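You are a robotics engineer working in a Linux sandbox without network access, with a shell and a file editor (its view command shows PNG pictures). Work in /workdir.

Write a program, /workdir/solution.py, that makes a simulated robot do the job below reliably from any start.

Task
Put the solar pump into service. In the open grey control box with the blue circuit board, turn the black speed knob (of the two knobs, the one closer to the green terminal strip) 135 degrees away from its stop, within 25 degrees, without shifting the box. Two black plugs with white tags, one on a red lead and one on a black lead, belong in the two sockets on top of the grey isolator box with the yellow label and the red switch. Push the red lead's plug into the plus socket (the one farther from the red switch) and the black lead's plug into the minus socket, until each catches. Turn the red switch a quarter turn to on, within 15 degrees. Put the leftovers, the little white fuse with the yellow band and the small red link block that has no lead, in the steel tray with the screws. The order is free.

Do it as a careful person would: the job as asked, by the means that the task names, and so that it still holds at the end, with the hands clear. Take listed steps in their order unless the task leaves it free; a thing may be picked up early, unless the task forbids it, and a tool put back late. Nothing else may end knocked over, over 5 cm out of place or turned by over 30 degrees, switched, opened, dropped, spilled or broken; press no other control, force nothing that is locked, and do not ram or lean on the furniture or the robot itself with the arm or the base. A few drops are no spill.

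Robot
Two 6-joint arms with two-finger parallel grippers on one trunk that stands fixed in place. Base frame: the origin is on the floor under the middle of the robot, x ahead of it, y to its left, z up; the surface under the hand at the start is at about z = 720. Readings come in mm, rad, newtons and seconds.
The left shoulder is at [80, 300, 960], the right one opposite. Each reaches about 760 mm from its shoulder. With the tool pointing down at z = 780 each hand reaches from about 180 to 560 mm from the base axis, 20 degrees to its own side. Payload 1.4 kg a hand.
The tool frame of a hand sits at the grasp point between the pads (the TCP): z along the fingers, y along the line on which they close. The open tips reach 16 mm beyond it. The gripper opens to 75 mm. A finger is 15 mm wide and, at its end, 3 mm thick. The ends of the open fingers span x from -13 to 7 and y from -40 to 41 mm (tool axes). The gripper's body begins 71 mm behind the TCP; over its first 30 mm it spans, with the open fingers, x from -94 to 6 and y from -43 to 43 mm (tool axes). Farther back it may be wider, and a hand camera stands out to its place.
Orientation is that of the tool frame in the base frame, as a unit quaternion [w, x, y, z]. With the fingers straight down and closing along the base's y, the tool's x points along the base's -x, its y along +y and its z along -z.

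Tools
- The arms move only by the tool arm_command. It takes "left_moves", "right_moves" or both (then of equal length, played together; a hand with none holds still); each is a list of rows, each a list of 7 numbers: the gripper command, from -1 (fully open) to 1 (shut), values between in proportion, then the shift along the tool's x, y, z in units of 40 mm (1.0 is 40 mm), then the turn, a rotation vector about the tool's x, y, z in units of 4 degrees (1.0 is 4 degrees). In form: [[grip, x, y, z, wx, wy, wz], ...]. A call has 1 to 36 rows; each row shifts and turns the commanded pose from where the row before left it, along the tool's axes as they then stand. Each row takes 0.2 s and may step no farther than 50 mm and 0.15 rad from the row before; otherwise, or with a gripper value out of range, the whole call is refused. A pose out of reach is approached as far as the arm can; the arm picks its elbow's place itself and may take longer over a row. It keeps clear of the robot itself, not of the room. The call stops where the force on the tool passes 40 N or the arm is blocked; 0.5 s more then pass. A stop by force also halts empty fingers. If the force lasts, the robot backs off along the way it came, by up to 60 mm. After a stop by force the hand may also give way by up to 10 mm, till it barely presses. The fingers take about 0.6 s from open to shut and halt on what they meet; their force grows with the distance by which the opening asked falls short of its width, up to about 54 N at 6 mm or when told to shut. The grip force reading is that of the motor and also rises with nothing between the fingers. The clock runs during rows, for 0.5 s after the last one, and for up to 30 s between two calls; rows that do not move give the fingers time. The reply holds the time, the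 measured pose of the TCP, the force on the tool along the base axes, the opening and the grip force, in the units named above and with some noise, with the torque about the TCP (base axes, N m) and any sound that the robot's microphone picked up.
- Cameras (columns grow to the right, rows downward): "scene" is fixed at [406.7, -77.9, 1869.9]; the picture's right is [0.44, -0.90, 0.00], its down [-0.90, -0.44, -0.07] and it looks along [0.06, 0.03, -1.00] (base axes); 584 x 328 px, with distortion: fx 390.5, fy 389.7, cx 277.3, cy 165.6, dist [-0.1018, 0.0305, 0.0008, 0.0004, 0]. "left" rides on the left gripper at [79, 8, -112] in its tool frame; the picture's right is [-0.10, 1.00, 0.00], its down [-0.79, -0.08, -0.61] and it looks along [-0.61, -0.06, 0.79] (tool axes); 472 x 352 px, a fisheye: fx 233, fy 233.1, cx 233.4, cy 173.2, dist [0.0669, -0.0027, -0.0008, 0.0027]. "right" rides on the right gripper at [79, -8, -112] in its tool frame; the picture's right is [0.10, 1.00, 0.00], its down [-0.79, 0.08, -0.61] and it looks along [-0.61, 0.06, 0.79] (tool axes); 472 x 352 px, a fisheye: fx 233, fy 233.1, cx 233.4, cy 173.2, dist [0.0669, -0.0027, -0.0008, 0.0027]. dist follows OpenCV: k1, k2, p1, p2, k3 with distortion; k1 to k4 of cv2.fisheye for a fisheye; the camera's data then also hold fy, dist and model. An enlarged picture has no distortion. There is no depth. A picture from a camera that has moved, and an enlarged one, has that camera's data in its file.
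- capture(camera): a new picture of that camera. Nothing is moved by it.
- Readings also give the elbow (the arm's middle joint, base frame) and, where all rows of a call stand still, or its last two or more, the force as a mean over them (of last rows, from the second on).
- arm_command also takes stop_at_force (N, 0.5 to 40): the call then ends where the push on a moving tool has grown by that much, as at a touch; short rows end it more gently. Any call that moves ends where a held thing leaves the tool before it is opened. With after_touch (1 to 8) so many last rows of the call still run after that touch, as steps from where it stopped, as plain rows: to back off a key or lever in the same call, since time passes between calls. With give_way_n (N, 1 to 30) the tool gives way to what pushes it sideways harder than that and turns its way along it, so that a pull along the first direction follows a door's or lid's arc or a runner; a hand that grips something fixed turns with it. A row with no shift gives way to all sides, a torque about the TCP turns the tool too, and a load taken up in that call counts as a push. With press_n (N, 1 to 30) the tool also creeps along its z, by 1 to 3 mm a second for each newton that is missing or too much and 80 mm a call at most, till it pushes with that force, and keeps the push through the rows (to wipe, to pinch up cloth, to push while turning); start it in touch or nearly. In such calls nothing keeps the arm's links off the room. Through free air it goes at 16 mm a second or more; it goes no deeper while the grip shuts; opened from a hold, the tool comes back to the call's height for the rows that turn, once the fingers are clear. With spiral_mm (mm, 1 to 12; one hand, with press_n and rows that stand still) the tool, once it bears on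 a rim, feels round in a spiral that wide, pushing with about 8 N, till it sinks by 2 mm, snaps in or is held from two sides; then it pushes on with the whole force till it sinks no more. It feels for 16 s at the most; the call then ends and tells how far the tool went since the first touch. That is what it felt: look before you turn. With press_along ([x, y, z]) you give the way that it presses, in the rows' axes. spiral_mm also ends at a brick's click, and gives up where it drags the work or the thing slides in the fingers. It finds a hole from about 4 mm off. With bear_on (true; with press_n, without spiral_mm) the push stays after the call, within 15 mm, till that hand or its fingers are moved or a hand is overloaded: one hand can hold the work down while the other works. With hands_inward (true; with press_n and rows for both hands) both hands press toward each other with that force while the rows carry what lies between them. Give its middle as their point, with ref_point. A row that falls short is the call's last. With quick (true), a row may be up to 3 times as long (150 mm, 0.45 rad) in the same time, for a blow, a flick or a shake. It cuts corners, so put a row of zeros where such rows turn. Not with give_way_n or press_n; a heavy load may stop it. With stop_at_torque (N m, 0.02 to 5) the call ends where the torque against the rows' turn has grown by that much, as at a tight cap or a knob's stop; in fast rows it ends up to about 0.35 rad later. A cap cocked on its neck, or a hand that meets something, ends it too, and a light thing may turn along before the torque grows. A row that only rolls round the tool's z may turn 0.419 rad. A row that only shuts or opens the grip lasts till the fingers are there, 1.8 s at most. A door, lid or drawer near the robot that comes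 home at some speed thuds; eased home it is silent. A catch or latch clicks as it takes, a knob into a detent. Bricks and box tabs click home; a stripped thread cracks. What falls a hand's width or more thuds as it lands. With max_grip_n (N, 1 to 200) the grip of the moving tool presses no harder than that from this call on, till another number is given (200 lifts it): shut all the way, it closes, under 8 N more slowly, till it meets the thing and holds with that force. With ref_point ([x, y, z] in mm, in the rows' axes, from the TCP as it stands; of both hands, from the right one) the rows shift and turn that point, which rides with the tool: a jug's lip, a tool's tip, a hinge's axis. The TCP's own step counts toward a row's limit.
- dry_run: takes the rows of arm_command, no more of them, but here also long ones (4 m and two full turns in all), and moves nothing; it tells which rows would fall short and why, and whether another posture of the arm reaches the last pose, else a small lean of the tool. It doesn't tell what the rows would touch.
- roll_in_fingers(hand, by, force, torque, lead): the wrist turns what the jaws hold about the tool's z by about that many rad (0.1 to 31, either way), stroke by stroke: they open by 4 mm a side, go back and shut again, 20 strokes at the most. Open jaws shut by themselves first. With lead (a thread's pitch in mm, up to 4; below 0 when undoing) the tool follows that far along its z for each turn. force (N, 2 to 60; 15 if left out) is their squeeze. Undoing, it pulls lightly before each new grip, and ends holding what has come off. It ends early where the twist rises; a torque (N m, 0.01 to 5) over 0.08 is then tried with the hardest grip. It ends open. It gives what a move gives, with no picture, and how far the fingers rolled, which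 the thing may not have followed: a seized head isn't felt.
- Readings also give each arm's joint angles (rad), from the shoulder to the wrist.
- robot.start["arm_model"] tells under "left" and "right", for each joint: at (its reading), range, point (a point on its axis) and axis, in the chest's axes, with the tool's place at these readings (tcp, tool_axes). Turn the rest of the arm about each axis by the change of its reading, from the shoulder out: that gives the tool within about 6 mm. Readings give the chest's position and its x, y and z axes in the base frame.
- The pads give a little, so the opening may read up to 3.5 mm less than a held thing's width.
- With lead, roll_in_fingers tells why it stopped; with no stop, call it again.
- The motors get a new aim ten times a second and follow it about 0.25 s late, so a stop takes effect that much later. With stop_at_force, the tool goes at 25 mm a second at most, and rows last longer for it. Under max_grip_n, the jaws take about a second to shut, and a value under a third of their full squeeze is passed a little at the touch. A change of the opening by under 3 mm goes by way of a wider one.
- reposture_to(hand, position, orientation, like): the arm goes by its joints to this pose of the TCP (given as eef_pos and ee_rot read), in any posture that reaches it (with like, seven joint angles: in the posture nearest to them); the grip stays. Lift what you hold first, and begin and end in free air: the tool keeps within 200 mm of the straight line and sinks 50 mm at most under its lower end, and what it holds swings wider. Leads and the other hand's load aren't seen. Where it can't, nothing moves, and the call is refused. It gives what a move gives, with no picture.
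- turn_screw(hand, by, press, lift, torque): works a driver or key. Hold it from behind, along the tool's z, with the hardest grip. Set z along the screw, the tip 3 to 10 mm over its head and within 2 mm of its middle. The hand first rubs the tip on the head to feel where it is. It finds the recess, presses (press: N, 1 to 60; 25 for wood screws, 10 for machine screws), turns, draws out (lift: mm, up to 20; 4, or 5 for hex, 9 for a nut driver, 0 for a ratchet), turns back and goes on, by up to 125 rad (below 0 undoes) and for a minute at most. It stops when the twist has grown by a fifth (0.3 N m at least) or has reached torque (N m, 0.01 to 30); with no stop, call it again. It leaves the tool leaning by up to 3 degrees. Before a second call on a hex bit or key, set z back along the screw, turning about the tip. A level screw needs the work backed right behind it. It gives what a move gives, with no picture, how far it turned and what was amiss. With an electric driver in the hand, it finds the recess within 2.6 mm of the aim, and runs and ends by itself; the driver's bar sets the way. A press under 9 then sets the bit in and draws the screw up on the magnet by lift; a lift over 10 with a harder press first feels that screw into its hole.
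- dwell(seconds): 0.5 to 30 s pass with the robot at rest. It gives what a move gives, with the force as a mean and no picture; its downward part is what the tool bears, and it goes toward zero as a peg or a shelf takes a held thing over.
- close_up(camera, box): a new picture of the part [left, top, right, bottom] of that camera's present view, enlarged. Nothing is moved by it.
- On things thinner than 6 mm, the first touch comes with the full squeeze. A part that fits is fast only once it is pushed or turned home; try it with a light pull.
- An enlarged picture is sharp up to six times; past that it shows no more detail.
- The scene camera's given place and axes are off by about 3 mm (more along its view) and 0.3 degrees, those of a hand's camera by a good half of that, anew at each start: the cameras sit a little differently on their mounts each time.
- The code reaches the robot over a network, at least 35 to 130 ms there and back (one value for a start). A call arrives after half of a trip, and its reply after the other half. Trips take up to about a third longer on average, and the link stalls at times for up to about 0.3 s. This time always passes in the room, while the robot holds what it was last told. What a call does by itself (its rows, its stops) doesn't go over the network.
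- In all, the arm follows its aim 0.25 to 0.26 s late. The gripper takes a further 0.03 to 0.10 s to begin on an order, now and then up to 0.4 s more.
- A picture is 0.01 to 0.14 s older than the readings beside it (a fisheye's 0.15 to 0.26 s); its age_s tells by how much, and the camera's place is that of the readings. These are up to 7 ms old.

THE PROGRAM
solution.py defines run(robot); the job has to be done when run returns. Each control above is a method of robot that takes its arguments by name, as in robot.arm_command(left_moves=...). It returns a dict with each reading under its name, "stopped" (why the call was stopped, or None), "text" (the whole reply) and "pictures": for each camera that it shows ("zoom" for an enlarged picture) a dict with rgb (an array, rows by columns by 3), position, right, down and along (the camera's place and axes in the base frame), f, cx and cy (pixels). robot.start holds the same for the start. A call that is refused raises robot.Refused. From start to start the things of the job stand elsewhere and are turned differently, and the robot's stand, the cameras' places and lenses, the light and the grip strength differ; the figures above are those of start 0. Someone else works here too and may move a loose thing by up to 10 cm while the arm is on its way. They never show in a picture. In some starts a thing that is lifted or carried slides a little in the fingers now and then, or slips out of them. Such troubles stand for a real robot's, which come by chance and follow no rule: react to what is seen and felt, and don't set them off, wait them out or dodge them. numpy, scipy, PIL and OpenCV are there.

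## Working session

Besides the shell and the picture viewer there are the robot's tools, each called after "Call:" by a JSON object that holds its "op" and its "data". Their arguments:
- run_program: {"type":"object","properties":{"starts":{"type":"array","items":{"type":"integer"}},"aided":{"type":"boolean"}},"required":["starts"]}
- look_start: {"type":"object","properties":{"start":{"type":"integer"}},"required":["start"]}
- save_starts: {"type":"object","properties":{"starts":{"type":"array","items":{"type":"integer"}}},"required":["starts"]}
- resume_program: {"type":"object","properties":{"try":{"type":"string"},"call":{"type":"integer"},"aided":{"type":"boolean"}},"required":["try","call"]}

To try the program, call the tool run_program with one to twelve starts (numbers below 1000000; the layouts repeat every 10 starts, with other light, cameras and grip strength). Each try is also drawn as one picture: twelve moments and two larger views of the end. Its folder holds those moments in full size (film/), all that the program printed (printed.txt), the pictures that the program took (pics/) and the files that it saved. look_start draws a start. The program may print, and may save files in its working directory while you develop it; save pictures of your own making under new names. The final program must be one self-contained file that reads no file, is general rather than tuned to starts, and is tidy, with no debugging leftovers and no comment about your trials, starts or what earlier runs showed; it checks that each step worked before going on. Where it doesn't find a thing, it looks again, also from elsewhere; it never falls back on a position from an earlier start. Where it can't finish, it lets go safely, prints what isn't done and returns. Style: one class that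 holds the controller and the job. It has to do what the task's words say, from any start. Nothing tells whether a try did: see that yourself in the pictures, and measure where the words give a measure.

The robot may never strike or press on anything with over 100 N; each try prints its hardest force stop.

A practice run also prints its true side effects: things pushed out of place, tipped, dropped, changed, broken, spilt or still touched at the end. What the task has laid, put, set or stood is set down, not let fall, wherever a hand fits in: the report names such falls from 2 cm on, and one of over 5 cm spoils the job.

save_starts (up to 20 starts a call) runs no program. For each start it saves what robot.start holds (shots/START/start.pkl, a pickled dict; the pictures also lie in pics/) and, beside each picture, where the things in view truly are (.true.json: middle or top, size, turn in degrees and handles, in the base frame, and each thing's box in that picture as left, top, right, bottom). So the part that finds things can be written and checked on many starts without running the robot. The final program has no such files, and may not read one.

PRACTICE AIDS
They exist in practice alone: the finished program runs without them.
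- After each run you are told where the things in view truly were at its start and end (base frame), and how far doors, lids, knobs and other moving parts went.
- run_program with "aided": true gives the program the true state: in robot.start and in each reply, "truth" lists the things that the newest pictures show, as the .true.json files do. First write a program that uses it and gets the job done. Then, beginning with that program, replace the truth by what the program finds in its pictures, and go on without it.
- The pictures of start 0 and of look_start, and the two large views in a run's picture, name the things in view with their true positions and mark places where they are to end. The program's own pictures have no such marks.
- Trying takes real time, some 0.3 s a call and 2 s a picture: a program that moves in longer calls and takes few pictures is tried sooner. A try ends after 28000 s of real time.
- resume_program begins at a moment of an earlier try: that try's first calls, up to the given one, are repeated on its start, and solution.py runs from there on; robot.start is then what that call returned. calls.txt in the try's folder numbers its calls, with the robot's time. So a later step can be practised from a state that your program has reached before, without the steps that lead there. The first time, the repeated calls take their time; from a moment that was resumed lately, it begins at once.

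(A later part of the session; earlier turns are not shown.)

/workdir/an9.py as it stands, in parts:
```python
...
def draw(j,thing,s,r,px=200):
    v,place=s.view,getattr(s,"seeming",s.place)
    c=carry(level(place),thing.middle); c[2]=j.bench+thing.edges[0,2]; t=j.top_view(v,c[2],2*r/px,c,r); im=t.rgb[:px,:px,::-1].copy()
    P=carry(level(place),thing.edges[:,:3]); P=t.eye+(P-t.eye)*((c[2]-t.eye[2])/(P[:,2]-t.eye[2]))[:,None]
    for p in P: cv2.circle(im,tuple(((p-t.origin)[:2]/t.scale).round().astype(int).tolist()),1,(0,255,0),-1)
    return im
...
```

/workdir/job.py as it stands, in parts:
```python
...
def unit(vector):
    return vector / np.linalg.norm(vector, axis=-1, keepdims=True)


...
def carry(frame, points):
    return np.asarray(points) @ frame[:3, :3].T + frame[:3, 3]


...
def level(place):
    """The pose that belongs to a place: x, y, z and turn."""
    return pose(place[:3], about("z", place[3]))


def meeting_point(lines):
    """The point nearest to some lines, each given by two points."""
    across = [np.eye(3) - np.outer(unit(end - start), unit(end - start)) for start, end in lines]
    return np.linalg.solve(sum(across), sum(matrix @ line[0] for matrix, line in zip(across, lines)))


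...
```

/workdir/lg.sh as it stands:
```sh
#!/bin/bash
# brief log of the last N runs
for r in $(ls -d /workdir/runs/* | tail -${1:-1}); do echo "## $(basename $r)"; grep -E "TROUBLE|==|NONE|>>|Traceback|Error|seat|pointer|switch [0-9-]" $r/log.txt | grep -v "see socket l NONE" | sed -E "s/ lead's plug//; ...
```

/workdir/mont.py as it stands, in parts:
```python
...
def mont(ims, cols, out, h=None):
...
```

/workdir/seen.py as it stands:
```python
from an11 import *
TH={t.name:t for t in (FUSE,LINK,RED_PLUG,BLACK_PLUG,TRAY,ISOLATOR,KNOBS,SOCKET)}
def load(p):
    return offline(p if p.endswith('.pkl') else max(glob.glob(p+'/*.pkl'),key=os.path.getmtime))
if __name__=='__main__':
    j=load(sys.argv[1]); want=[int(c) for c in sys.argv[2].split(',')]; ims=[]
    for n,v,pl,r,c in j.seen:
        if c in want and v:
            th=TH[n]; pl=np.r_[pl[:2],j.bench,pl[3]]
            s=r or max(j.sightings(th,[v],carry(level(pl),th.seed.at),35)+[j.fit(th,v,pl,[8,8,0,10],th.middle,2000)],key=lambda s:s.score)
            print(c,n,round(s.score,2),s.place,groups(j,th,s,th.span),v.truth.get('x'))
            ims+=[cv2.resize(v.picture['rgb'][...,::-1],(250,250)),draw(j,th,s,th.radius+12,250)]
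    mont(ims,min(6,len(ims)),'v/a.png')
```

```bash
cd /workdir; ./lg.sh 8 80 | sed -E 's/[0-9]+ == (calibrate|park|plug_in (red|black) ok [0-9]s)[^;]*;//g; s/ t=[0-9]+//g; s/ None//g; s/[0-9]+   heard: (snap|click);//g'
```

```text
## 035_start40
81 pointer 157;103   stopped in row 7 (left hand): the held thing left the tool; the commanded ;111 pointer 77;131 pointer 22;131 == set_knob  ok 274s;173 == clear_away fuse ok 212s;212 == clear_away link block ok 92s;255 seat True [ 2.2  0.1 -7.2];261 == plug_in red ok 310s;331 seat True [-3.4  1.9 -7.3];337 == plug_in black ok 555s;343 switch 1;367 switch 88;367 == switch_on  ok 92s;374 == plug_in red ok 19s;
## 035_start41
82 pointer 157;98   stopped in row 7 (left hand): the held thing left the tool; the commanded p;102   stopped in row 3 (left hand): the held thing left the tool; the commanded ;102 TROUBLE set_knob ('the fingers missed the knob');110 pointer 158;133   stopped in row 7 (left hand): the held thing left the tool; the commanded ;142 pointer 135;154 TROUBLE set_knob ('the fingers missed the knob');161 pointer 122;177   stopped in row 7 (left hand): the held thing left the tool; the commanded ;182   stopped in row 6 (left hand): the held thing left the tool; the commanded ;190 pointer 158;199   stopped in row 6 (left hand): the held thing left the tool; the commanded ;203   stopped in row 5 (left hand): the held thing left the tool; the commanded ;203 TROUBLE set_knob ('the fingers missed the knob');211 pointer 157;226   stopped in row 7 (left hand): the held thing left the tool; the commanded ;230 TROUBLE set_knob ('the fingers missed the knob');238 pointer 157;253   stopped in row 6 (left hand): the held thing left the tool; the commanded ;253 TROUBLE set_knob ('the fingers missed the knob');261 pointer 157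;274 TROUBLE set_knob ('the fingers missed the knob');276 == set_knob  the fingers missed the knob 612s;319 == clear_away fuse ok 223s;360 == clear_away link block ok 129s;412 seat True [ 0.4  1.7 -8.6];418 == plug_in red ok 425s;491 seat True [ 0.6 -1.3 -8.8];497 == plug_in black ok 360s;503 switch -2;528 switch 91;528 == switch_on  ok 59s;535 == plug_in red ok 20s;
## 035_start42
81 pointer 157;110 pointer 23;110 == set_knob  ok 241s;155 == clear_away fuse ok 232s;171 see link block l NONE near [200.6  22.9] |;183 see link block l NONE near [200.6  22.9] |;212 == clear_away link block ok 159s;257 seat True [-2.8  0.8 -6.9];263 == plug_in red ok 334s;335 seat True [ 1.1  0.4 -6.1];341 == plug_in black ok 595s;347 switch -1;371 switch 90;371 == switch_on  ok 81s;374 == plug_in red ok 10s;
## 035_start43
84 pointer 156;113 pointer 22;113 == set_knob  ok 248s;159 == clear_away fuse ok 214s;181   stopped in row 3 (right hand): the held thing left the tool; the commanded;186 TROUBLE clear_away ('the link block slipped from the fingers');197 see link block r NONE near [333. -67.] |;202 see link block r NONE near [333. -67.] |;207 see link block r NONE near [333. -67.] |;277   stops so far: 1 | stopped in row 17 (right hand): the arm was blocked; the;286 TROUBLE clear_away LookupError('the link block was not found');296 see link block r NONE near [333. -67.] |;302 see link block r NONE near [333. -67.] |;307 see link block r NONE near [333. -67.] |;350   stops so far: 2 | stopped in row 16 (right hand): the arm was blocked; the;386 TROUBLE clear_away LookupError('the link block was not found');387 == clear_away link block the link block was not found 441s;441 seat True [-0.2  0.2 -8.4];447 == plug_in red ok 444s;520 TROUBLE plug_in ('the plug sits badly in the fingers');524   right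 hand out of reach, approached as far as the arm can: row 15 (row 15:;528   right hand out of reach, approached as far as the arm can: row 4 (row 4: t;530   left hand out of reach, approached as far as the arm can: row 1 (row 1: th;530 TROUBLE plug_in ('the left arm was held up');531   >> reposture_to stops so far: 3 | stopped (left hand): the arm was blocked;551   left hand out of reach, approached as far as the arm can: row 1 (row 1: th;551 TROUBLE plug_in ('the left arm was held up');555   right hand out of reach, approached as far as the arm can: row 4 (row 4: t;557   left hand out of reach, approached as far as the arm can: row 1 (row 1: th;557 TROUBLE plug_in ('the left arm was held up');566   left hand out of reach, approached as far as the arm can: row 2 (row 2: th;566 TROUBLE plug_in ('the left arm was held up');572   left hand out of reach, approached as far as the arm can: row 4 (row 4: th;572 TROUBLE plug_in ('the left arm was held up');577 == plug_in black the left arm was held up 450s;584 switch 0;586   stops so far: 4 | stopped in row 14 (right hand): the arm was blocked; the;593 TROUBLE switch_on ('the fingers missed the switch');602 switch 3;623 switch 89;623 == switch_on  ok 86s;637 TROUBLE plug_in ('the socket was not seen');680 TROUBLE plug_in ('the socket was not seen');723 TROUBLE plug_in ('the socket was not seen');780 TROUBLE plug_in ("the black did not stay in its socket");845 TROUBLE plug_in ("the black did not stay in its socket");906 TROUBLE plug_in ("the black did not stay in its socket");910 == plug_in black the black lead's plug did not stay in its socket 614s;
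## 035_start44
80 pointer 158;112 pointer 16;112 == set_knob  ok 262s;155 == clear_away fuse ok 226s;199 == clear_away link block ok 116s;243 seat True [-2.  -1.6 -7.2];249 == plug_in red ok 334s;312 seat True [-0.3 -1.9 -6.2];318 == plug_in black ok 532s;324 switch -1;346 switch 91;346 == switch_on  ok 83s;353 == plug_in red ok 24s;
## 035_start45
81 pointer 160;96   stopped in row 7 (left hand): the held thing left the tool; the commanded p;101   stopped in row 7 (left hand): the held thing left the tool; the commanded ;106   stopped in row 5 (left hand): the held thing left the tool; the commanded ;114 pointer 158;127   stopped in row 6 (left hand): the held thing left the tool; the commanded ;132   stopped in row 6 (left hand): the held thing left the tool; the commanded ;136 TROUBLE set_knob ('the fingers missed the knob');143 pointer 159;174 pointer 17;174 == set_knob  ok 411s;224 == clear_away fuse ok 233s;252 TROUBLE clear_away ('the tray has moved out of reach');313 == clear_away link block ok 208s;359 seat True [ 2.1 -2.8 -8.7];365 == plug_in red ok 429s;442 seat True [-1.7  1.1 -7.5];448 == plug_in black ok 475s;454 switch -1;479 switch 90;479 == switch_on  ok 56s;486 == plug_in red ok 15s;
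## 035_start46
83 pointer 158;111 pointer 12;127 pointer 32;127 == set_knob  ok 264s;174 == clear_away fuse ok 235s;215 see link block r NONE near [ 287.6 -214.9] |;220 see link block r NONE near [ 287.6 -214.9] |;225 see link block r NONE near [ 287.6 -214.9] |;246 see link block r NONE near [ 555.6 -559.1] |;251 see link block r NONE near [ 555.6 -559.1] |;256 see link block r NONE near [ 555.6 -559.1] |;305 TROUBLE clear_away LookupError('the link block was not found');308 TROUBLE clear_away Refused('-1.0026666666666664 is not a number from -1 to 1;311 TROUBLE clear_away Refused('-1.0026666666666664 is not a number from -1 to 1;314 TROUBLE clear_away Refused('-1.0026666666666664 is not a number from -1 to 1;316 == clear_away link block -1.0026666666666664 is not a number from -1 to 1 25;317 TROUBLE plug_in Refused('-1.0026666666666664 is not a number from -1 to 1');320 TROUBLE plug_in Refused('-1.0026666666666664 is not a number from -1 to 1');323 TROUBLE plug_in Refused('-1.0026666666666664 is not a number from -1 to 1');326 TROUBLE plug_in Refused('-1.0026666666666664 is not a number from -1 to 1');329 TROUBLE plug_in Refused('-1.0026666666666664 is not a number from -1 to 1');332 TROUBLE plug_in Refused('-1.0026666666666664 is not a number from -1 to 1');334 == plug_in red -1.0026666666666664 is not a number from -1 to 1 132s;335 TROUBLE plug_in Refused('-1.0026666666666664 is not a number from -1 to 1');338 TROUBLE plug_in Refused('-1.0026666666666664 is not a number from -1 to 1');341 TROUBLE plug_in Refused('-1.0026666666666664 is not a number from -1 to 1');344 TROUBLE plug_in Refused('-1.0026666666666664 is not a number from -1 to 1');347 TROUBLE plug_in Refused('-1.0026666666666664 is not a number from -1 to 1');350 TROUBLE plug_in Refused('-1.0026666666666664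 is not a number from -1 to 1');352 == plug_in black -1.0026666666666664 is not a number from -1 to 1 224s;353 TROUBLE switch_on Refused('-1.0026666666666664 is not a number from -1 to 1';356 TROUBLE switch_on Refused('-1.0026666666666664 is not a number from -1 to 1';359 TROUBLE switch_on Refused('-1.0026666666666664 is not a number from -1 to 1';362 TROUBLE switch_on Refused('-1.0026666666666664 is not a number from -1 to 1';365 TROUBLE switch_on Refused('-1.0026666666666664 is not a number from -1 to 1';368 TROUBLE switch_on Refused('-1.0026666666666664 is not a number from -1 to 1';370 == switch_on  -1.0026666666666664 is not a number from -1 to 1 117s;371 TROUBLE plug_in Refused('-1.0026666666666664 is not a number from -1 to 1');374 TROUBLE plug_in Refused('-1.0026666666666664 is not a number from -1 to 1');377 TROUBLE plug_in Refused('-1.0026666666666664 is not a number from -1 to 1');380 TROUBLE plug_in Refused('-1.0026666666666664 is not a number from -1 to 1');383 TROUBLE plug_in Refused('-1.0026666666666664 is not a number from -1 to 1');386 TROUBLE plug_in Refused('-1.0026666666666664 is not a number from -1 to 1');388 == plug_in red -1.0026666666666664 is not a number from -1 to 1 124s;389 TROUBLE plug_in Refused('-1.0026666666666664 is not a number from -1 to 1');392 TROUBLE plug_in Refused('-1.0026666666666664 is not a number from -1 to 1');395 TROUBLE plug_in Refused('-1.0026666666666664 is not a number from -1 to 1');398 TROUBLE plug_in Refused('-1.0026666666666664 is not a number from -1 to 1');401 TROUBLE plug_in Refused('-1.0026666666666664 is not a number from -1 to 1');404 TROUBLE plug_in Refused('-1.0026666666666664 is not a number from -1 to 1');406 == plug_in black -1.0026666666666664 is not a number from -1 to 1 115s;407 TROUBLE park Refused('-1.0026666666666664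 is not a number from -1 to 1');410 TROUBLE park Refused('-1.0026666666666664 is not a number from -1 to 1');413 TROUBLE park Refused('-1.0026666666666664 is not a number from -1 to 1');416 TROUBLE park Refused('-1.0026666666666664 is not a number from -1 to 1');419 TROUBLE park Refused('-1.0026666666666664 is not a number from -1 to 1');422 TROUBLE park Refused('-1.0026666666666664 is not a number from -1 to 1');
## 035_start47
81 pointer 157;97   stopped in row 5 (left hand): the held thing left the tool; the commanded p;102   stopped in row 6 (left hand): the held thing left the tool; the commanded ;107   stopped in row 7 (left hand): the held thing left the tool; the commanded ;115 pointer 157;143 pointer 44;163 pointer 21;163 == set_knob  ok 348s;213 == clear_away fuse ok 222s;256 == clear_away link block ok 99s;304 seat True [-1.8  0.4 -8.8];310 == plug_in red ok 337s;379 seat True [ 1.9 -1.9 -7.5];385 == plug_in black ok 508s;391 switch 3;415 switch 89;415 == switch_on  ok 79s;
```

```bash
cd /workdir; for s in 40 41 42 43 44 45 46 47; do echo -n "$s "; awk '/see knobs/{p=1} p&&/== set_knob/{exit} p' runs/035_start$s/log.txt | grep -E "see knobs|pointer|closed|lowered|left the tool" | head -24 | sed -E 's/.*see knobs l ([0-9.]+) \[ *([^ ]+) +([^ ]+) +([^ ]+) *\].*/(\2 \3 \4)/; s/.*pointer (-?[0-9]+).*/<\1>/; s/.*closed //; s/.*err //; s/.*left the tool.*/L/; s/\] .*/]/; s/  +/ /g' | tr '\n' ' '; echo; done
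cat > t8.py <<'E'
from seen import *
ims=[]
for s in (41,45,47,42):
    j=load(glob.glob(f'runs/035_start{s}')[0]); K=[x for x in j.seen if x[0]=='knobs'][:2]
    P=[carry(level(x[3].seeming),KNOBS.seed.at) for x in K]; E=[j.eye(x[1])[:3,3] for x in K]
    print(s,'dz',[round(x[3].seeming[2]-720,1) for x in K],'rays',[np.round(unit(p-e),2).tolist() for p,e in zip(P,E)],'tri',meeting_point(list(zip(E,P)))-[0,0,779.5],[x[3].place for x in K])
    ims+=[cv2.resize(K[1][1].picture['rgb'][...,::-1],(300,300)),draw(j,KNOBS,K[1][3],55,300)]
mont(ims,4,'v/a.png')
E
OMP_NUM_THREADS=1 python3 t8.py
```

```text
40 (591.1 237.8 -11.6) <157> (588.8 242.2 -10.4) [-1.2 0. 0.5] 14.3 15.1 15.4 15.4 L (591.8 238. -12.) <77> (588.4 241.7 -10.3) [-1.1 -0.6 -1.1] 15.1 16.2 (591.6 238.2 -12.2) <22> 
41 (639.9 239. -11.5) <157> (638.4 243.2 -10.) [-0.1 -0.3 0.7] 14.5 15.4 L L 0.4 (641.7 239. -11.1) <158> (638.2 241.9 -10.) [-1.1 -0.4 0.6] 14.7 16.3 16.1 15.4 L (641.2 239.3 -11.5) <135> (637.6 242.3 -10.3) [-2.2 -1.3 -1. ] 15.4 0.2 
42 (583. 291.1 -10.8) <157> (580.3 294. -10.9) [-1.2 0.4 -0.5] 14.0 15.8 15.6 15.6 (583.8 291.7 -11.5) <23> 
43 (590. 290.6 -10.9) <156> (588.8 292.6 -10.4) [-0.2 -0.5 -0.5] 14.9 16.2 16.3 16.0 (590.1 291.3 -11.4) <22> 
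44 (639.3 237.7 -11.2) <158> (639.1 240.9 -10.8) [-0.9 -0.8 0.4] 14.5 15.8 16.2 15.8 (640.7 238.2 -11.4) <16> 
45 (641.8 240. -11.6) <160> (641. 243.6 -10.4) [-2.6 -1. -4. ] 16.1 17.6 L 15.9 L 17.1 L (642.6 239. -10.9) <158> (641.1 242.3 -9.9) [-1.2 0.5 -1.8] 15.6 17.8 L 17.4 L 0.0 (644.8 236.8 -9.9) <159> (642.7 240.5 -9.5) 
46 (586.4 236.1 -11.5) <158> (583.8 240.1 -11.6) [-0.3 -0.2 0.7] 15.2 16.3 16.3 15.9 (585.8 237. -12.) <12> (583.1 240.4 -10.9) [-0.2 0.6 0.8] 15.9 (584.7 236.9 -12.) <32> 
47 (595.4 289.9 -11.9) <157> (592.6 292.6 -10.5) [-1. 0.8 -0. ] 15.5 17.3 L 17.3 L 15.8 L (596.7 288.8 -11.5) <157> (593. 291.1 -11.) [ 0.1 -0.2 -0.2] 16.0 17.3 17.4 17.5 (596.1 288.8 -11.4) <44> (592.5 291.4 -10.4) [ 0.3 -0.6 -0.6] 16.2 
41 dz [np.float64(-1.4), np.float64(4.0)] rays [[0.59, -0.14, -0.79], [0.35, 0.12, -0.93]] tri [634.6 241.2   8.1] [array([639.9, 239. , 720. , -11.5]), array([638.4, 243.2, 720. , -10. ])]
45 dz [np.float64(0.2), np.float64(2.5)] rays [[0.58, -0.15, -0.8], [0.36, 0.12, -0.93]] tri [637.5 241.9   7.1] [array([641.8, 240. , 720. , -11.6]), array([641. , 243.6, 720. , -10.4])]
47 dz [np.float64(2.5), np.float64(5.2)] rays [[0.53, -0.09, -0.85], [0.35, 0.12, -0.93]] tri [588.1 291.   11.8] [array([595.4, 289.9, 720. , -11.9]), array([592.6, 292.6, 720. , -10.5])]
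42 dz [np.float64(-0.9), np.float64(4.3)] rays [[0.52, -0.1, -0.85], [0.35, 0.12, -0.93]] tri [575.8 292.5  11.9] [array([583. , 291.1, 720. , -10.8]), array([580.3, 294. , 720. , -10.9])]
```

View /workdir/v/a.png

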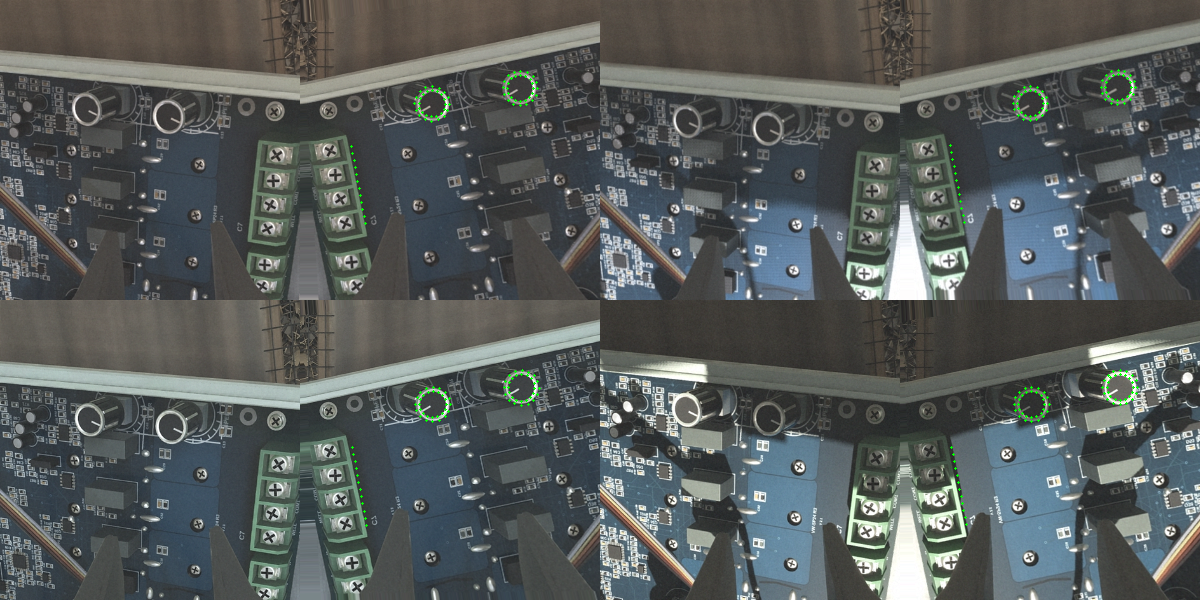

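```bash
cd /workdir; ls; wc -l src/*.py job.py; cat build.sh; cat solution.py
```

```text
__pycache__
an1.py
an10.py
an11.py
an12.py
an13.py
an14.py
an15.py
an16.py
an17.py
an18.py
an19.py
an2.py
an20.py
an21.py
an22.py
an23.py
an24.py
an3.py
an4.py
an5.py
an6.py
an7.py
an8.py
an9.py
ba.py
ba2.py
ba3.py
build.sh
dev.py
devjob.py
ds.py
ds_close.pkl
ev.py
exp_insert.py
good_v1.py
gs.dat
gs.py
harness.py
job.py
kin.py
lg.sh
mkds.py
mont.py
mz.sh
pics
reg.py
runs
seen.py
sh1.py
sh2.py
shots
solution.py
src
start0
sub.py
t1.py
t2.py
t3.py
t4.py
t5.py
t6.py
t7.py
t8.py
v
   184 src/00_head.py
    75 src/05_things.py
   262 src/10_core.py
   264 src/20_cam.py
    97 src/30_see.py
    89 src/35_find.py
   145 src/40_handle.py
   345 src/50_job.py
  1461 job.py
  2922 total
#!/bin/bash
cd /workdir; cat src/*.py > job.py; python3 -c "import job"
import sys; sys.path.insert(0,'/workdir')
from devjob import *
def run(robot):
    j=Job(robot); j.do('cal knob fuse link red black switch red black park')
```

```bash
cd /workdir; cat src/00_head.py src/05_things.py src/10_core.py
```

```text
"""Puts the solar pump into service: leftovers in the tray, knob set, plugs in, isolator on.

Lengths are in mm and angles in degrees, except joint angles (rad). Poses are 4x4 matrices in the
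base frame. The arms' readings are corrected by a model that is fitted to the cameras' pictures.
"""
from types import SimpleNamespace as Record

import cv2
import numpy as np
from scipy import sparse
from scipy.interpolate import CubicSpline
from scipy.spatial.transform import Rotation

KNOB_TURN, SWITCH_TURN = 135.0, 90.0

HANDS = ("left", "right")
SIDE = {"left": 1, "right": -1}
JOINTS = [0, 1, 3, 4, 5, 6]
UP = np.array([0.0, 0.0, 1.0])
BENCH = 720.0
BENCH_AREA = (130, 860, -560, 620)
STAND_FRONT, STAND_TOP = 170.0, 868.0
FINGER_TIP = 16.0
FULL_OPENING = 75.0
LINK_MASSES = (0.0, 1.2, 1.0, 0.45, 0.4, 0.7)
JOINT_STIFFNESS = np.array([80.0, 80.0, 80.0, 10.0, 10.0, 10.0])
DEAD_BAND = np.radians([0.2, 0.62, 0.45, 0.42, 0.3, 0.28])
RUN_UP = np.radians([1.0, 1.6, 1.5, 2.0, 1.6, 1.6])

# Corners of the gripper's body, its camera and the wrist, in the tool frame.
HAND_OUTLINE = np.array([(x, side * y, z) for side in (-1, 1) for x, y, z in (
    (-94, 30, -71), (-94, 30, -130), (-60, 45, -71), (-60, 45, -130), (6, 43, -71), (6, 43, -110), (93, 22, -98),
    (93, 22, -127), (-44, 45, -170), (-100, 25, -170))], float)

# Expected spread of the unknowns: the scene camera's turn and shift; for each arm its joint offsets, joint sag,
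# base turn and shift and camera turn and shift; for each picture the play in the joints.
ROOM_SPREAD = np.r_[np.radians([0.3] * 3), 3, 3, 5]
ARM_SPREAD = np.r_[np.radians([1, 1.5, 1.5, 3, 3, 3] + [0.15] * 6 + [0.4] * 3), [7] * 3,
                   np.radians([0.17] * 3), [1.7] * 3]
PLAY_SPREAD = np.radians([0.15] * 6)

# Tints: weights on the logarithms of red, green and blue. ANY stands for a change of colour in any one way.
BRIGHT = np.array([1.0, 1.0, 1.0])
DARK = np.array([-2.5, -0.5, 0.0])
WHITE = np.array([-0.5, 1.0, 2.0])
YELLOW = np.array([1.5, 1.5, -3.0])
RED = np.array([3.0, -2.0, -1.0])
GREEN = np.array([-3.0, 6.0, -3.0])
BLUE = np.array([-4.0, 0.0, 4.0])
ANY = np.c_[np.zeros(3), BRIGHT, BLUE, GREEN / 2]


def other(hand):
    return HANDS[1 - HANDS.index(hand)]


def unit(vector):
    return vector / np.linalg.norm(vector, axis=-1, keepdims=True)


def rotation(vector):
    return cv2.Rodrigues(np.array(vector, float))[0]


def rotation_vector(matrix):
    return Rotation.from_matrix(matrix).as_rotvec()


def about(axis, degrees):
    return rotation(np.radians(degrees) * np.eye(3)["xyz".index(axis)])


def heading(degrees):
    return np.array([np.cos(np.radians(degrees)), np.sin(np.radians(degrees)), 0.0])


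def bearing(vector):
    return np.degrees(np.arctan2(vector[1], vector[0]))


def wrap(degrees, period=360.0):
    return (degrees + period / 2) % period - period / 2


def pose(position=(0, 0, 0), axes=np.eye(3)):
    result = np.eye(4)
    result[:3, :3], result[:3, 3] = axes, position
    return result


def shifted(frame, shift):
    return pose(frame[:3, 3] + shift, frame[:3, :3])


def carry(frame, points):
    return np.asarray(points) @ frame[:3, :3].T + frame[:3, 3]


def pointing(azimuth, tilt, roll=0.0):
    """Tool axes: fingers down, swung out by tilt toward azimuth, then rolled."""
    return about("z", azimuth) @ about("y", -tilt) @ np.diag([-1.0, 1.0, -1.0]) @ about("z", roll)


def blend(first, second, share):
    swing = rotation_vector(second[:3, :3] @ first[:3, :3].T)
    return pose(first[:3, 3] + share * (second[:3, 3] - first[:3, 3]), rotation(share * swing) @ first[:3, :3])


def gap(first, second):
    """Distance and angle between two poses."""
    return (np.linalg.norm(first[:3, 3] - second[:3, 3]),
            np.degrees(np.linalg.norm(rotation_vector(first[:3, :3] @ second[:3, :3].T))))


def level(place):
    """The pose that belongs to a place: x, y, z and turn."""
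    return pose(place[:3], about("z", place[3]))


def meeting_point(lines):
    """The point nearest to some lines, each given by two points."""
    across = [np.eye(3) - np.outer(unit(end - start), unit(end - start)) for start, end in lines]
    return np.linalg.solve(sum(across), sum(matrix @ line[0] for matrix, line in zip(across, lines)))


def blur(image, sigma):
    return cv2.GaussianBlur(image, (0, 0), sigma)


def local_mean(image, valid, sigma):
    weight = valid.astype(np.float32)
    return blur(image * weight, sigma) / (blur(weight, sigma) + 1e-6)


def edge(start, end, height, count=6):
    """Points on a straight edge whose inner side is to its left, each with its outward normal."""
    start, end = np.array([*start, height], float), np.array([*end, height], float)
    points = start + (np.arange(count)[:, None] + 0.5) / count * (end - start)
    return np.hstack([points, np.tile(np.cross(unit(end - start), UP), (count, 1))])


def flanks(first, last, half_width, height, count=6):
    """Both long edges of a bar that lies along x."""
    return np.vstack([edge((first, -half_width), (last, -half_width), height, count),
                      edge((last, half_width), (first, half_width), height, count)])


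def butt(x, half_width, height, facing, count=4):
    """The end of a bar that lies along x."""
    return edge((x, -facing * half_width), (x, facing * half_width), height, count)


def circle(middle, radius, height, first=0, last=360, count=16):
    normals = np.array([heading(first + (i + 0.5) / count * (last - first)) for i in range(count)])
    return np.hstack([np.array([*middle, height]) + radius * normals, normals])


def wide(edges, factor):
    """Edges whose sides are compared farther apart."""
    return edges * [1, 1, 1, factor, factor, factor]


def ring(tint, middle, inner, outer, height):
    return (tint, circle(middle, outer, height)), (-tint, circle(middle, inner, height))


def pattern(name, seed, *groups, hint=None, span=0.6, depth=0.0, trust=1.0, other_looks=(), lead=None, **facts):
    """How a thing looks: groups of edges, each with the tint that is stronger on its inner side. Every group has
    to show; a hint is a group that may be missing. It may look as if it were higher or lower by depth."""
    needed, groups = len(groups), groups + (hint,) if hint else groups
    members = np.repeat(np.eye(len(groups)), [len(edges) for _, edges in groups], 0)
    edges = np.vstack([edges for _, edges in groups])
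    middle = (edges[:, :3].min(0) + edges[:, :3].max(0)) / 2
    tints = np.vstack([[tint if tint is ANY else np.outer(tint, [1, 0, 0, 0])] * len(edges) for tint, edges in groups])
    return Record(name=name, seed=seed, span=span, depth=depth, trust=trust, other_looks=other_looks, edges=edges,
                  members=members, needed=needed, tints=np.float32(tints), middle=middle, lead=lead,
                  loose="squeeze" in facts, radius=np.linalg.norm(edges[:, :3] - middle, axis=1).max(), **facts)


def blob(tint, size, at, reach, hollow=False):
    """Where the search for a thing begins: within reach of a blob or ring, which lies at a point of its frame."""
    return Record(tint=tint, size=size, at=np.array(at, float), reach=reach, hollow=hollow)


# The things, each in its own frame: x along it and z up from the bench. Those that are handled have a width, the
# point at which they are held, the squeeze in N and how far they reach from that point along x.
GLARING_FUSE = pattern(
    "fuse whose band is yellow only on its shaded flank", blob(YELLOW, 3, (0, 3.5, 8), 3),
    (YELLOW, wide(edge((-6, 0.7), (6, 0.7), 9), 3.5)),
    (YELLOW, edge((7.5, 2.5), (7.5, 4.6), 8, 3)), (YELLOW, edge((-7.5, 4.6), (-7.5, 2.5), 8, 3)),
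    (WHITE, np.vstack([edge((10, 2), (10, 4.6), 8, 3), edge((-10, 4.6), (-10, 2), 8, 3)])),
    (YELLOW + BRIGHT, edge((7, 5.2), (-7, 5.2), 5)),
    hint=(ANY, wide(np.vstack([flanks(-18, -11, 5.2, 5, 3), flanks(11, 18, 5.2, 5, 3)]), 1.3)), span=0.9)
FUSE = pattern(
    "fuse", blob(YELLOW, 4, (0, 0, 7), 3),
    (YELLOW, edge((-6.5, -5), (6.5, -5), 5)), (YELLOW, edge((6.5, 5), (-6.5, 5), 5)),
    (YELLOW, butt(7.5, 3.5, 9, 1)), (YELLOW, butt(-7.5, 3.5, 9, -1)),
    other_looks=[GLARING_FUSE], good=0.63, span=1.0, width=10.0, hold=(0, 0, 5), squeeze=15, ends=(-19, 19), symmetry=180)
LINK = pattern(
    "link block", blob(RED, 8, (-1, 0, 10), 9),
    (RED, edge((-15, -7.5), (14, -7.5), 9, 8)), (RED, edge((14, 7.5), (-15, 7.5), 9, 8)), (RED, butt(-16, 7, 9, -1, 6)),
    (RED, wide(np.vstack([edge((14, -7), (14, -3.5), 11, 2), edge((14, 3.5), (14, 7), 11, 2)]), 3)),
    (-RED, np.vstack([flanks(0, 12, 2.5, 9, 4), butt(-3, 2, 9, -1, 2)])),
    good=0.58, span=1.0, width=16.0, hold=(0, 0, 6), squeeze=20, ends=(-26, 16), symmetry=360)
PLUG_BODY = np.vstack([flanks(-56, -11, 8.1, 8, 10), flanks(-8, -1, 5, 8, 2), butt(0, 4, 8, 1)])
ROLLED_PLUG = pattern(
    "plug whose tag points any way", blob(-BRIGHT, 7, (-35, 0, 8), 18),
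    (-BRIGHT, PLUG_BODY), (-BRIGHT, wide(PLUG_BODY[:20], 4)), (-BRIGHT, wide(PLUG_BODY[20:], 3)),
    (WHITE, wide(flanks(-77, -68, 3.5, 8, 3), 1.5)), (WHITE, wide(butt(-66, 2.5, 10, 1, 3), 2)),
    (WHITE, wide(butt(-86, 2, 10, -1, 3), 4)), trust=0.85)
RED_PLUG, BLACK_PLUG = (pattern(
    f"{lead} lead's plug", blob(WHITE, 5, (-80, -3, 8), 8),
    (WHITE, edge((-67, 3.5), (-85, 3.5), 8)), (WHITE, edge((-76, -3.5), (-67, -3.5), 8, 3)),
    (WHITE, butt(-66, 2.5, 10, 1, 3)), (WHITE, butt(-85.5, 2.5, 10, -1, 3)),
    (WHITE, np.vstack([edge((-92, -5), (-92, -17), 8, 4), edge((-91, -17.5), (-79, -17.5), 8, 4),
                       edge((-78, -17), (-78, -6), 8, 4)])),
    (-WHITE, np.vstack([edge((-83.8, -15), (-83.8, -6), 8, 2), edge((-86.2, -6), (-86.2, -15), 8, 2)])),
    hint=(-BRIGHT, PLUG_BODY), other_looks=[ROLLED_PLUG], good=0.55,
    width=16.2, hold=(-32, 0, 8), squeeze=60, symmetry=360, lead=lead) for lead in ("red", "black"))
TRAY_SIDES = (edge((-44, -45), (44, -45), 15, 10), edge((44, 45), (-44, 45), 15, 10), butt(55, 34, 15, 1, 8),
              butt(-55, 34, 15, -1, 8))
TRAY = pattern(
    "tray", blob(BLUE + 0.3 * WHITE, 24, (0, 0, 5), 24),
    *((ANY, side) for side in TRAY_SIDES), (1.5 * BRIGHT, flanks(-40, 40, 38.5, 3, 8)),
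    (1.5 * BRIGHT, np.vstack([butt(48, 30, 3, 1, 6), butt(-48, 30, 3, -1, 6)])),
    hint=(4 * BLUE, np.vstack(TRAY_SIDES)), good=0.5, span=2.0)
SOCKET_PLACES = {"red": (-25, 125.3, 71), "black": (-25, 79.3, 71)}
ISOLATOR = pattern(
    "isolator", blob(RED, 13, (0, 0, 72), 10),
    (YELLOW, circle((0, 0), 26.3, 64)), (RED, circle((0, 0), 18, 68)),
    *((-BRIGHT, circle(place[:2], 12.5, 65)) for place in SOCKET_PLACES.values()),
    good=0.43, span=2.0, depth=14, footprint=((-62, -48), (97, 160)))
SOCKET = pattern(
    "socket", blob(YELLOW + BRIGHT, 2.25, (0, 0, 0), 1, hollow=True), *ring(YELLOW + BRIGHT, (0, 0), 1.5, 2.8, 0),
    good=0.5)
SWITCH_MARK = pattern(
    "switch's mark", None, (WHITE, edge((10, -1.1), (21, -1.1), 91)), (WHITE, edge((21, 1.1), (10, 1.1), 91)),
    (WHITE, butt(8.5, 0.5, 91, -1)), good=0.5, span=1.0)
KNOBS = pattern(
    "knobs", blob(BRIGHT, 5.5, (0, 0, 59.5), 0.5, hollow=True),
    *ring(BRIGHT, (0, 0), 4.7, 6.2, 59.5), *ring(BRIGHT, (32.3, 0), 4.7, 6.2, 59.5),
    (GREEN, wide(edge((-28.3, 12), (-28.3, 45), 45, 12), 3)),
    good=0.55, depth=14, footprint=((-100, -18), (200, 175)))
KNOB_FACE = pattern("knob's face", None, (-BRIGHT, circle((0, 0), 4.7, 59.5, count=32)), span=0.4)
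HELD_PLUG = pattern(
    "held plug", None,
    (DARK, flanks(-7.5, -1, 5.1, 0, 5)), (DARK, butt(0, 3, 4, 1)), (DARK, wide(flanks(-23, -11, 8.5, 0), 2)),
    good=0.45)
STANDING_PLUG = pattern(
    "standing plug", None,
    (DARK, wide(flanks(-56, -16, 8.4, 0, 10), 2)), (DARK, wide(flanks(-65, -63, 5.5, 0, 2), 3)),
    (WHITE, wide(butt(-66, 2, 3, 1), 2)),
    good=0.5)

# A plug's axis in its frame, and how it stands tip down in a socket's frame, whose x points away from the arm.
PLUG_AXIS = pose(8 * UP)
UPRIGHT = about("z", 180) @ about("y", 90)


class PumpJob:
    """The controller and the job."""

    def __init__(self, robot):
        self.robot = robot
        self.reading = robot.start
        self.lenses = robot.start["pictures"]
        self.arms = {hand: self.read_arm_model(hand) for hand in HANDS}
        self.room = np.zeros(len(ROOM_SPREAD))
        self.levelling = np.eye(4)
        self.views = []
        self.pairs = np.zeros((0, 8))
        self.random = np.random.default_rng(0)
        self.places = {}
        self.matings = {}
        self.knob_stop = None
        self.snaps = 0

    # ---------------------------------------------------------------- arm model

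    def read_arm_model(self, hand):
        start, lens = self.robot.start, self.lenses[hand]
        model = start["arm_model"][hand]
        chest = pose(start["chest position"], np.transpose(start["chest axes"]))
        tool = pose(model["tcp"], Rotation.from_matrix(np.transpose(model["tool_axes"])).as_matrix())
        return Record(zero=np.array(model["at"])[JOINTS], limits=np.array(model["range"])[JOINTS],
                      points=carry(chest, np.array(model["point"])[JOINTS]),
                      axes=unit(np.array(model["axis"])[JOINTS] @ chest[:3, :3].T), tool=chest @ tool,
                      mount=np.linalg.inv(chest @ tool) @ self.lens_pose(lens), errors=np.zeros(len(ARM_SPREAD)),
                      aim=self.read_pose(hand), grip=-1.0, sag=np.zeros(6), load=None, hold=None, parked=False,
                      adrift=False)

    def joints(self, hand):
        return np.array(self.reading[hand + "_joint angles"])[JOINTS]

    def read_pose(self, hand):
        w, x, y, z = self.reading[hand + "_ee_rot"]
        return pose(self.reading[hand + "_eef_pos"], Rotation.from_quat([x, y, z, w]).as_matrix())

    def chain(self, hand, joints, base=np.eye(4)):
        """The tool's pose, and a point on and the direction of each joint's axis."""
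        arm = self.arms[hand]
        turn, shift = base[:3, :3], base[:3, 3]
        points, axes = np.empty((6, 3)), np.empty((6, 3))
        for i in range(6):
            points[i], axes[i] = turn @ arm.points[i] + shift, turn @ arm.axes[i]
            turn = turn @ rotation(arm.axes[i] * (joints[i] - arm.zero[i]))
            shift = points[i] - turn @ arm.points[i]
        return pose(shift, turn) @ arm.tool, points, axes

    def weight_torques(self, hand, joints):
        tool, points, axes = self.chain(hand, joints)
        middles = np.array([points[0], (points[1] + points[2]) / 2, (points[2] + points[3]) / 2, points[4],
                            points[5], carry(tool, [10, 0, -110])])
        masses = np.array(LINK_MASSES)
        levers = np.cumsum((middles * masses[:, None])[::-1], 0)[::-1] - points * np.cumsum(masses[::-1])[::-1, None]
        return 9.81e-3 * (levers[:, 0] * axes[:, 1] - levers[:, 1] * axes[:, 0])

    def true_chain(self, hand, joints, play=0.0):
        """As chain, with the arm's errors as they have been fitted."""
        arm = self.arms[hand]
        tilt = rotation(arm.errors[12:15])
        base = self.levelling @ pose(arm.points[0] - tilt @ arm.points[0] + arm.errors[15:18], tilt)
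        bend = arm.errors[:6] + arm.errors[6:12] * self.weight_torques(hand, joints)
        return self.chain(hand, joints + bend + play, base)

    def tool(self, hand):
        """Where the tool truly is."""
        joints = self.joints(hand)
        return self.true_chain(hand, joints)[0] @ np.linalg.inv(self.chain(hand, joints)[0]) @ self.read_pose(hand)

    def solve(self, hand, goal, seed=None, margin=0.03, model=None):
        """Joint angles that bring the tool to goal, and by how much they miss it."""
        arm, model = self.arms[hand], model or self.true_chain
        low, high = arm.limits[:, 0] + margin, arm.limits[:, 1] - margin
        low[2] = max(low[2], 0.3 + 2 * margin)
        if seed is None:
            out = goal[:3, 3] - 150 * goal[:3, 2] - arm.points[0]
            seed = np.array([np.radians(bearing(out)) * arm.axes[0, 2], 0.6, 1.5, 0.6, 1.57, 0.0])
        joints = np.array(seed)
        for _ in range(40):
            tool, points, axes = model(hand, joints)
            miss = np.r_[goal[:3, 3] - tool[:3, 3], 200 * rotation_vector(goal[:3, :3] @ tool[:3, :3].T)]
            slopes = np.vstack([np.cross(axes, tool[:3, 3] - points).T, 200 * axes.T])
            step = np.linalg.solve(slopes.T @ slopes + 30 * np.eye(6), slopes.T @ miss)
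            stuck = (joints <= low) & (step < 0) | (joints >= high) & (step > 0)
            if stuck.any():
                slopes[:, stuck] = 0
                step = np.linalg.solve(slopes.T @ slopes + 30 * np.eye(6), slopes.T @ miss)
            if np.abs(step).max() < 5e-5:
                break
            joints = np.clip(joints + step * min(1.0, 0.5 / np.abs(step).max()), low, high)
        return joints, np.linalg.norm(miss)

    def reaches(self, hand, *goals, margin=0.08):
        return all(self.clear(goal) for goal in goals) and all(
            self.solve(hand, goal, margin=margin, model=self.chain)[1] < 1 for goal in goals)

    def clear(self, tool):
        """Whether the hand keeps off the bench and the robot's stand."""
        x, _, z = carry(tool, HAND_OUTLINE).T
        return z.min() > BENCH + 27 and ((x > STAND_FRONT + 5) | (z > STAND_TOP + 10)).all()

    def outward(self, hand, point):
        """The azimuth of a point as seen from the arm's shoulder."""
        return bearing(point[:3] - self.arms[hand].points[0])

    # ---------------------------------------------------------------- motion

    def call(self, control, **arguments):
        reply = getattr(self.robot, control)(**arguments)
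        if "left_eef_pos" in reply:
            self.reading = reply
        self.snaps += "snap" in reply["text"]
        return reply

    def anchor(self, hand):
        """Sets the robot's command to the present pose, since after a stop it is not known exactly."""
        arm, reading = self.arms[hand], self.reading
        arm.aim = self.read_pose(hand)
        try:
            arm.adrift = bool(self.call("reposture_to", hand=hand, position=reading[hand + "_eef_pos"],
                                        orientation=reading[hand + "_ee_rot"],
                                        like=reading[hand + "_joint angles"])["stopped"])
        except self.robot.Refused:
            arm.adrift = True

    def send(self, hand, aims, rest=1, **options):
        """Plays a list of commanded poses. Returns why the robot stopped, or None."""
        arm, rows = self.arms[hand], []
        if arm.adrift:
            self.anchor(hand)
        for aim in aims:
            distance, angle = gap(arm.aim, aim)
            count = int(max(distance / 45, angle / 8)) + 1
            for between in [blend(arm.aim, aim, (i + 1) / count) for i in range(count)]:
                step = np.linalg.inv(arm.aim) @ between
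                rows.append([arm.grip, *step[:3, 3] / 40, *np.degrees(rotation_vector(step[:3, :3])) / 4])
                arm.aim, arm.parked = between, False
        rows = np.array(rows + [[arm.grip] + [0] * 6] * rest, float).tolist()
        for first in range(0, len(rows), 36):
            reply = self.call("arm_command", **{hand + "_moves": rows[first:first + 36]}, **options)
            if reply["stopped"] or "out of reach" in reply["text"]:
                arm.aim, arm.adrift = self.read_pose(hand), True
                return reply["stopped"] or "out of reach"
        return None

    def aim_for(self, hand, joints):
        """The pose to command so that the soft joints come to the given angles."""
        arm = self.arms[hand]
        return self.chain(hand, np.clip(joints + arm.sag, *arm.limits.T))[0]

    def aim_with(self, hand, goal, point, force):
        """The pose to command so that the tool, at goal, pushes with a force (N) at a point."""
        joints = self.solve(hand, goal, self.joints(hand))[0]
        _, points, axes = self.true_chain(hand, joints)
        return self.aim_for(hand, joints + np.cross(axes, point - points) @ force * 1e-3 / JOINT_STIFFNESS)

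    def follow(self, hand, path):
        """Takes the joints along a path, each aimed ahead by the dead band of its friction."""
        arm, before, aims = self.arms[hand], self.joints(hand), []
        aimed = self.solve(hand, arm.aim, before, margin=0.0, model=self.chain)[0]
        lead = np.clip(aimed - before - arm.sag, -DEAD_BAND, DEAD_BAND)
        for joints in path:
            lead = np.clip(lead + 4 * (joints - before), -DEAD_BAND, DEAD_BAND)
            aims.append(self.aim_for(hand, joints + lead))
            before = joints
        return self.send(hand, aims)

    def line(self, hand, *goals, step=15.0):
        """Moves the tool along straight lines, by step mm a row."""
        here, joints, path = self.tool(hand), self.joints(hand), []
        for goal in goals:
            distance, angle = gap(here, goal)
            count = int(max(distance, 4 * angle) / step) + 1
            for i in range(count):
                joints = self.solve(hand, blend(here, goal, (i + 1) / count), joints)[0]
                path.append(joints)
            here = goal
        return self.follow(hand, path)

    def route(self, hand, start, goal):
        """Joint angles along a straight line on which the wrist turns the way its joints allow, eased at both ends."""
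        first, last = self.solve(hand, start, self.joints(hand))[0], self.solve(hand, goal)[0]
        count = int(max(gap(start, goal)[0], 270 * np.abs(last - first).max()) / 26) + 1
        path = []
        for share in np.polyval([-2, 3, 0, 0], np.arange(1, count + 1) / count):
            seed = first + share * (last - first)
            between = pose(blend(start, goal, share)[:3, 3], self.true_chain(hand, seed)[0][:3, :3])
            path.append(self.solve(hand, between, seed)[0])
        return path

    def check_arrival(self, hand, goal, stopped):
        if "force" in (stopped or "") or gap(self.tool(hand), goal)[0] > 35:
            self.arms[hand].sag = np.zeros(6)
            raise RuntimeError(f"the {hand} arm was held up")

    def travel(self, hand, goal, height=150.0):
        """Goes to goal by a way that keeps the tool at least height over the bench and the hand off the stand."""
        here = self.tool(hand)
        for lowest in BENCH + height + np.arange(0, 120, 20):
            start, end = (shifted(tool, max(0.0, lowest - tool[2, 3]) * UP) for tool in (here, goal))
            path = self.route(hand, start, end)
            if all(self.clear(self.true_chain(hand, joints)[0]) for joints in path):
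                break
        if gap(here, start)[0] > 5:
            self.line(hand, start, step=20)
        self.check_arrival(hand, end, self.follow(hand, path))
        if gap(end, goal)[0] > 1:
            self.line(hand, goal, step=20)

    def settle(self, hand, goal, senses=1, tolerance=1.2):
        """Brings the tool to goal with a run-up of each joint in a given sense, so that friction acts the same
        way each time, and learns from what is left over how far the joints sag."""
        arm, target = self.arms[hand], self.solve(hand, goal, self.joints(hand))[0]
        for _ in range(4):
            stopped = self.send(hand, [self.aim_for(hand, target + senses * (share * (RUN_UP + DEAD_BAND) - RUN_UP))
                                       for share in (0, 0, 0.25, 0.5, 0.75, 1)])
            self.check_arrival(hand, goal, stopped)
            if stopped:
                continue
            joints, here = self.joints(hand), self.tool(hand)
            wanted = self.solve(hand, goal @ np.linalg.inv(here) @ self.true_chain(hand, joints)[0], joints)[0]
            arm.sag = np.clip(arm.sag + 0.7 * (wanted - joints), -0.03, 0.03)
            if gap(here, goal)[0] < tolerance:
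                break

    def approach(self, hand, goal, offset):
        """Settles at an offset from goal, then goes straight in without turning any joint back."""
        start = shifted(goal, offset)
        self.line(hand, start)
        first, last = (self.solve(hand, tool, self.joints(hand))[0] for tool in (start, goal))
        senses = np.where(last < first, -1, 1)
        self.settle(hand, start, senses)
        count = int(np.linalg.norm(offset) / 6) + 1
        self.send(hand, [self.aim_for(hand, first + (last - first) * (i + 1) / count + senses * DEAD_BAND)
                         for i in range(count)])

    def open_to(self, hand, width):
        grip = float(1 - 2 * width / FULL_OPENING)
        self.arms[hand].load = None
        if grip != self.arms[hand].grip:
            self.arms[hand].grip = grip
            self.send(hand, [])

    def close(self, hand, force):
        """Shuts the fingers with a force in N and returns the opening that is left."""
        self.arms[hand].grip = 1.0
        self.send(hand, [], rest=6, max_grip_n=force)
        return self.opening(hand)

    def opening(self, hand):
        return self.reading[hand + "_grip_width"]

    def park(self, *hands):
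        for hand in hands:
            arm, azimuth = self.arms[hand], 60 * SIDE[hand]
            if not arm.parked:
                spot = np.r_[arm.points[0, :2], BENCH + 280] + 230 * heading(azimuth)
                self.travel(hand, pose(spot, pointing(azimuth, 0)), 200)
                arm.parked = True
```

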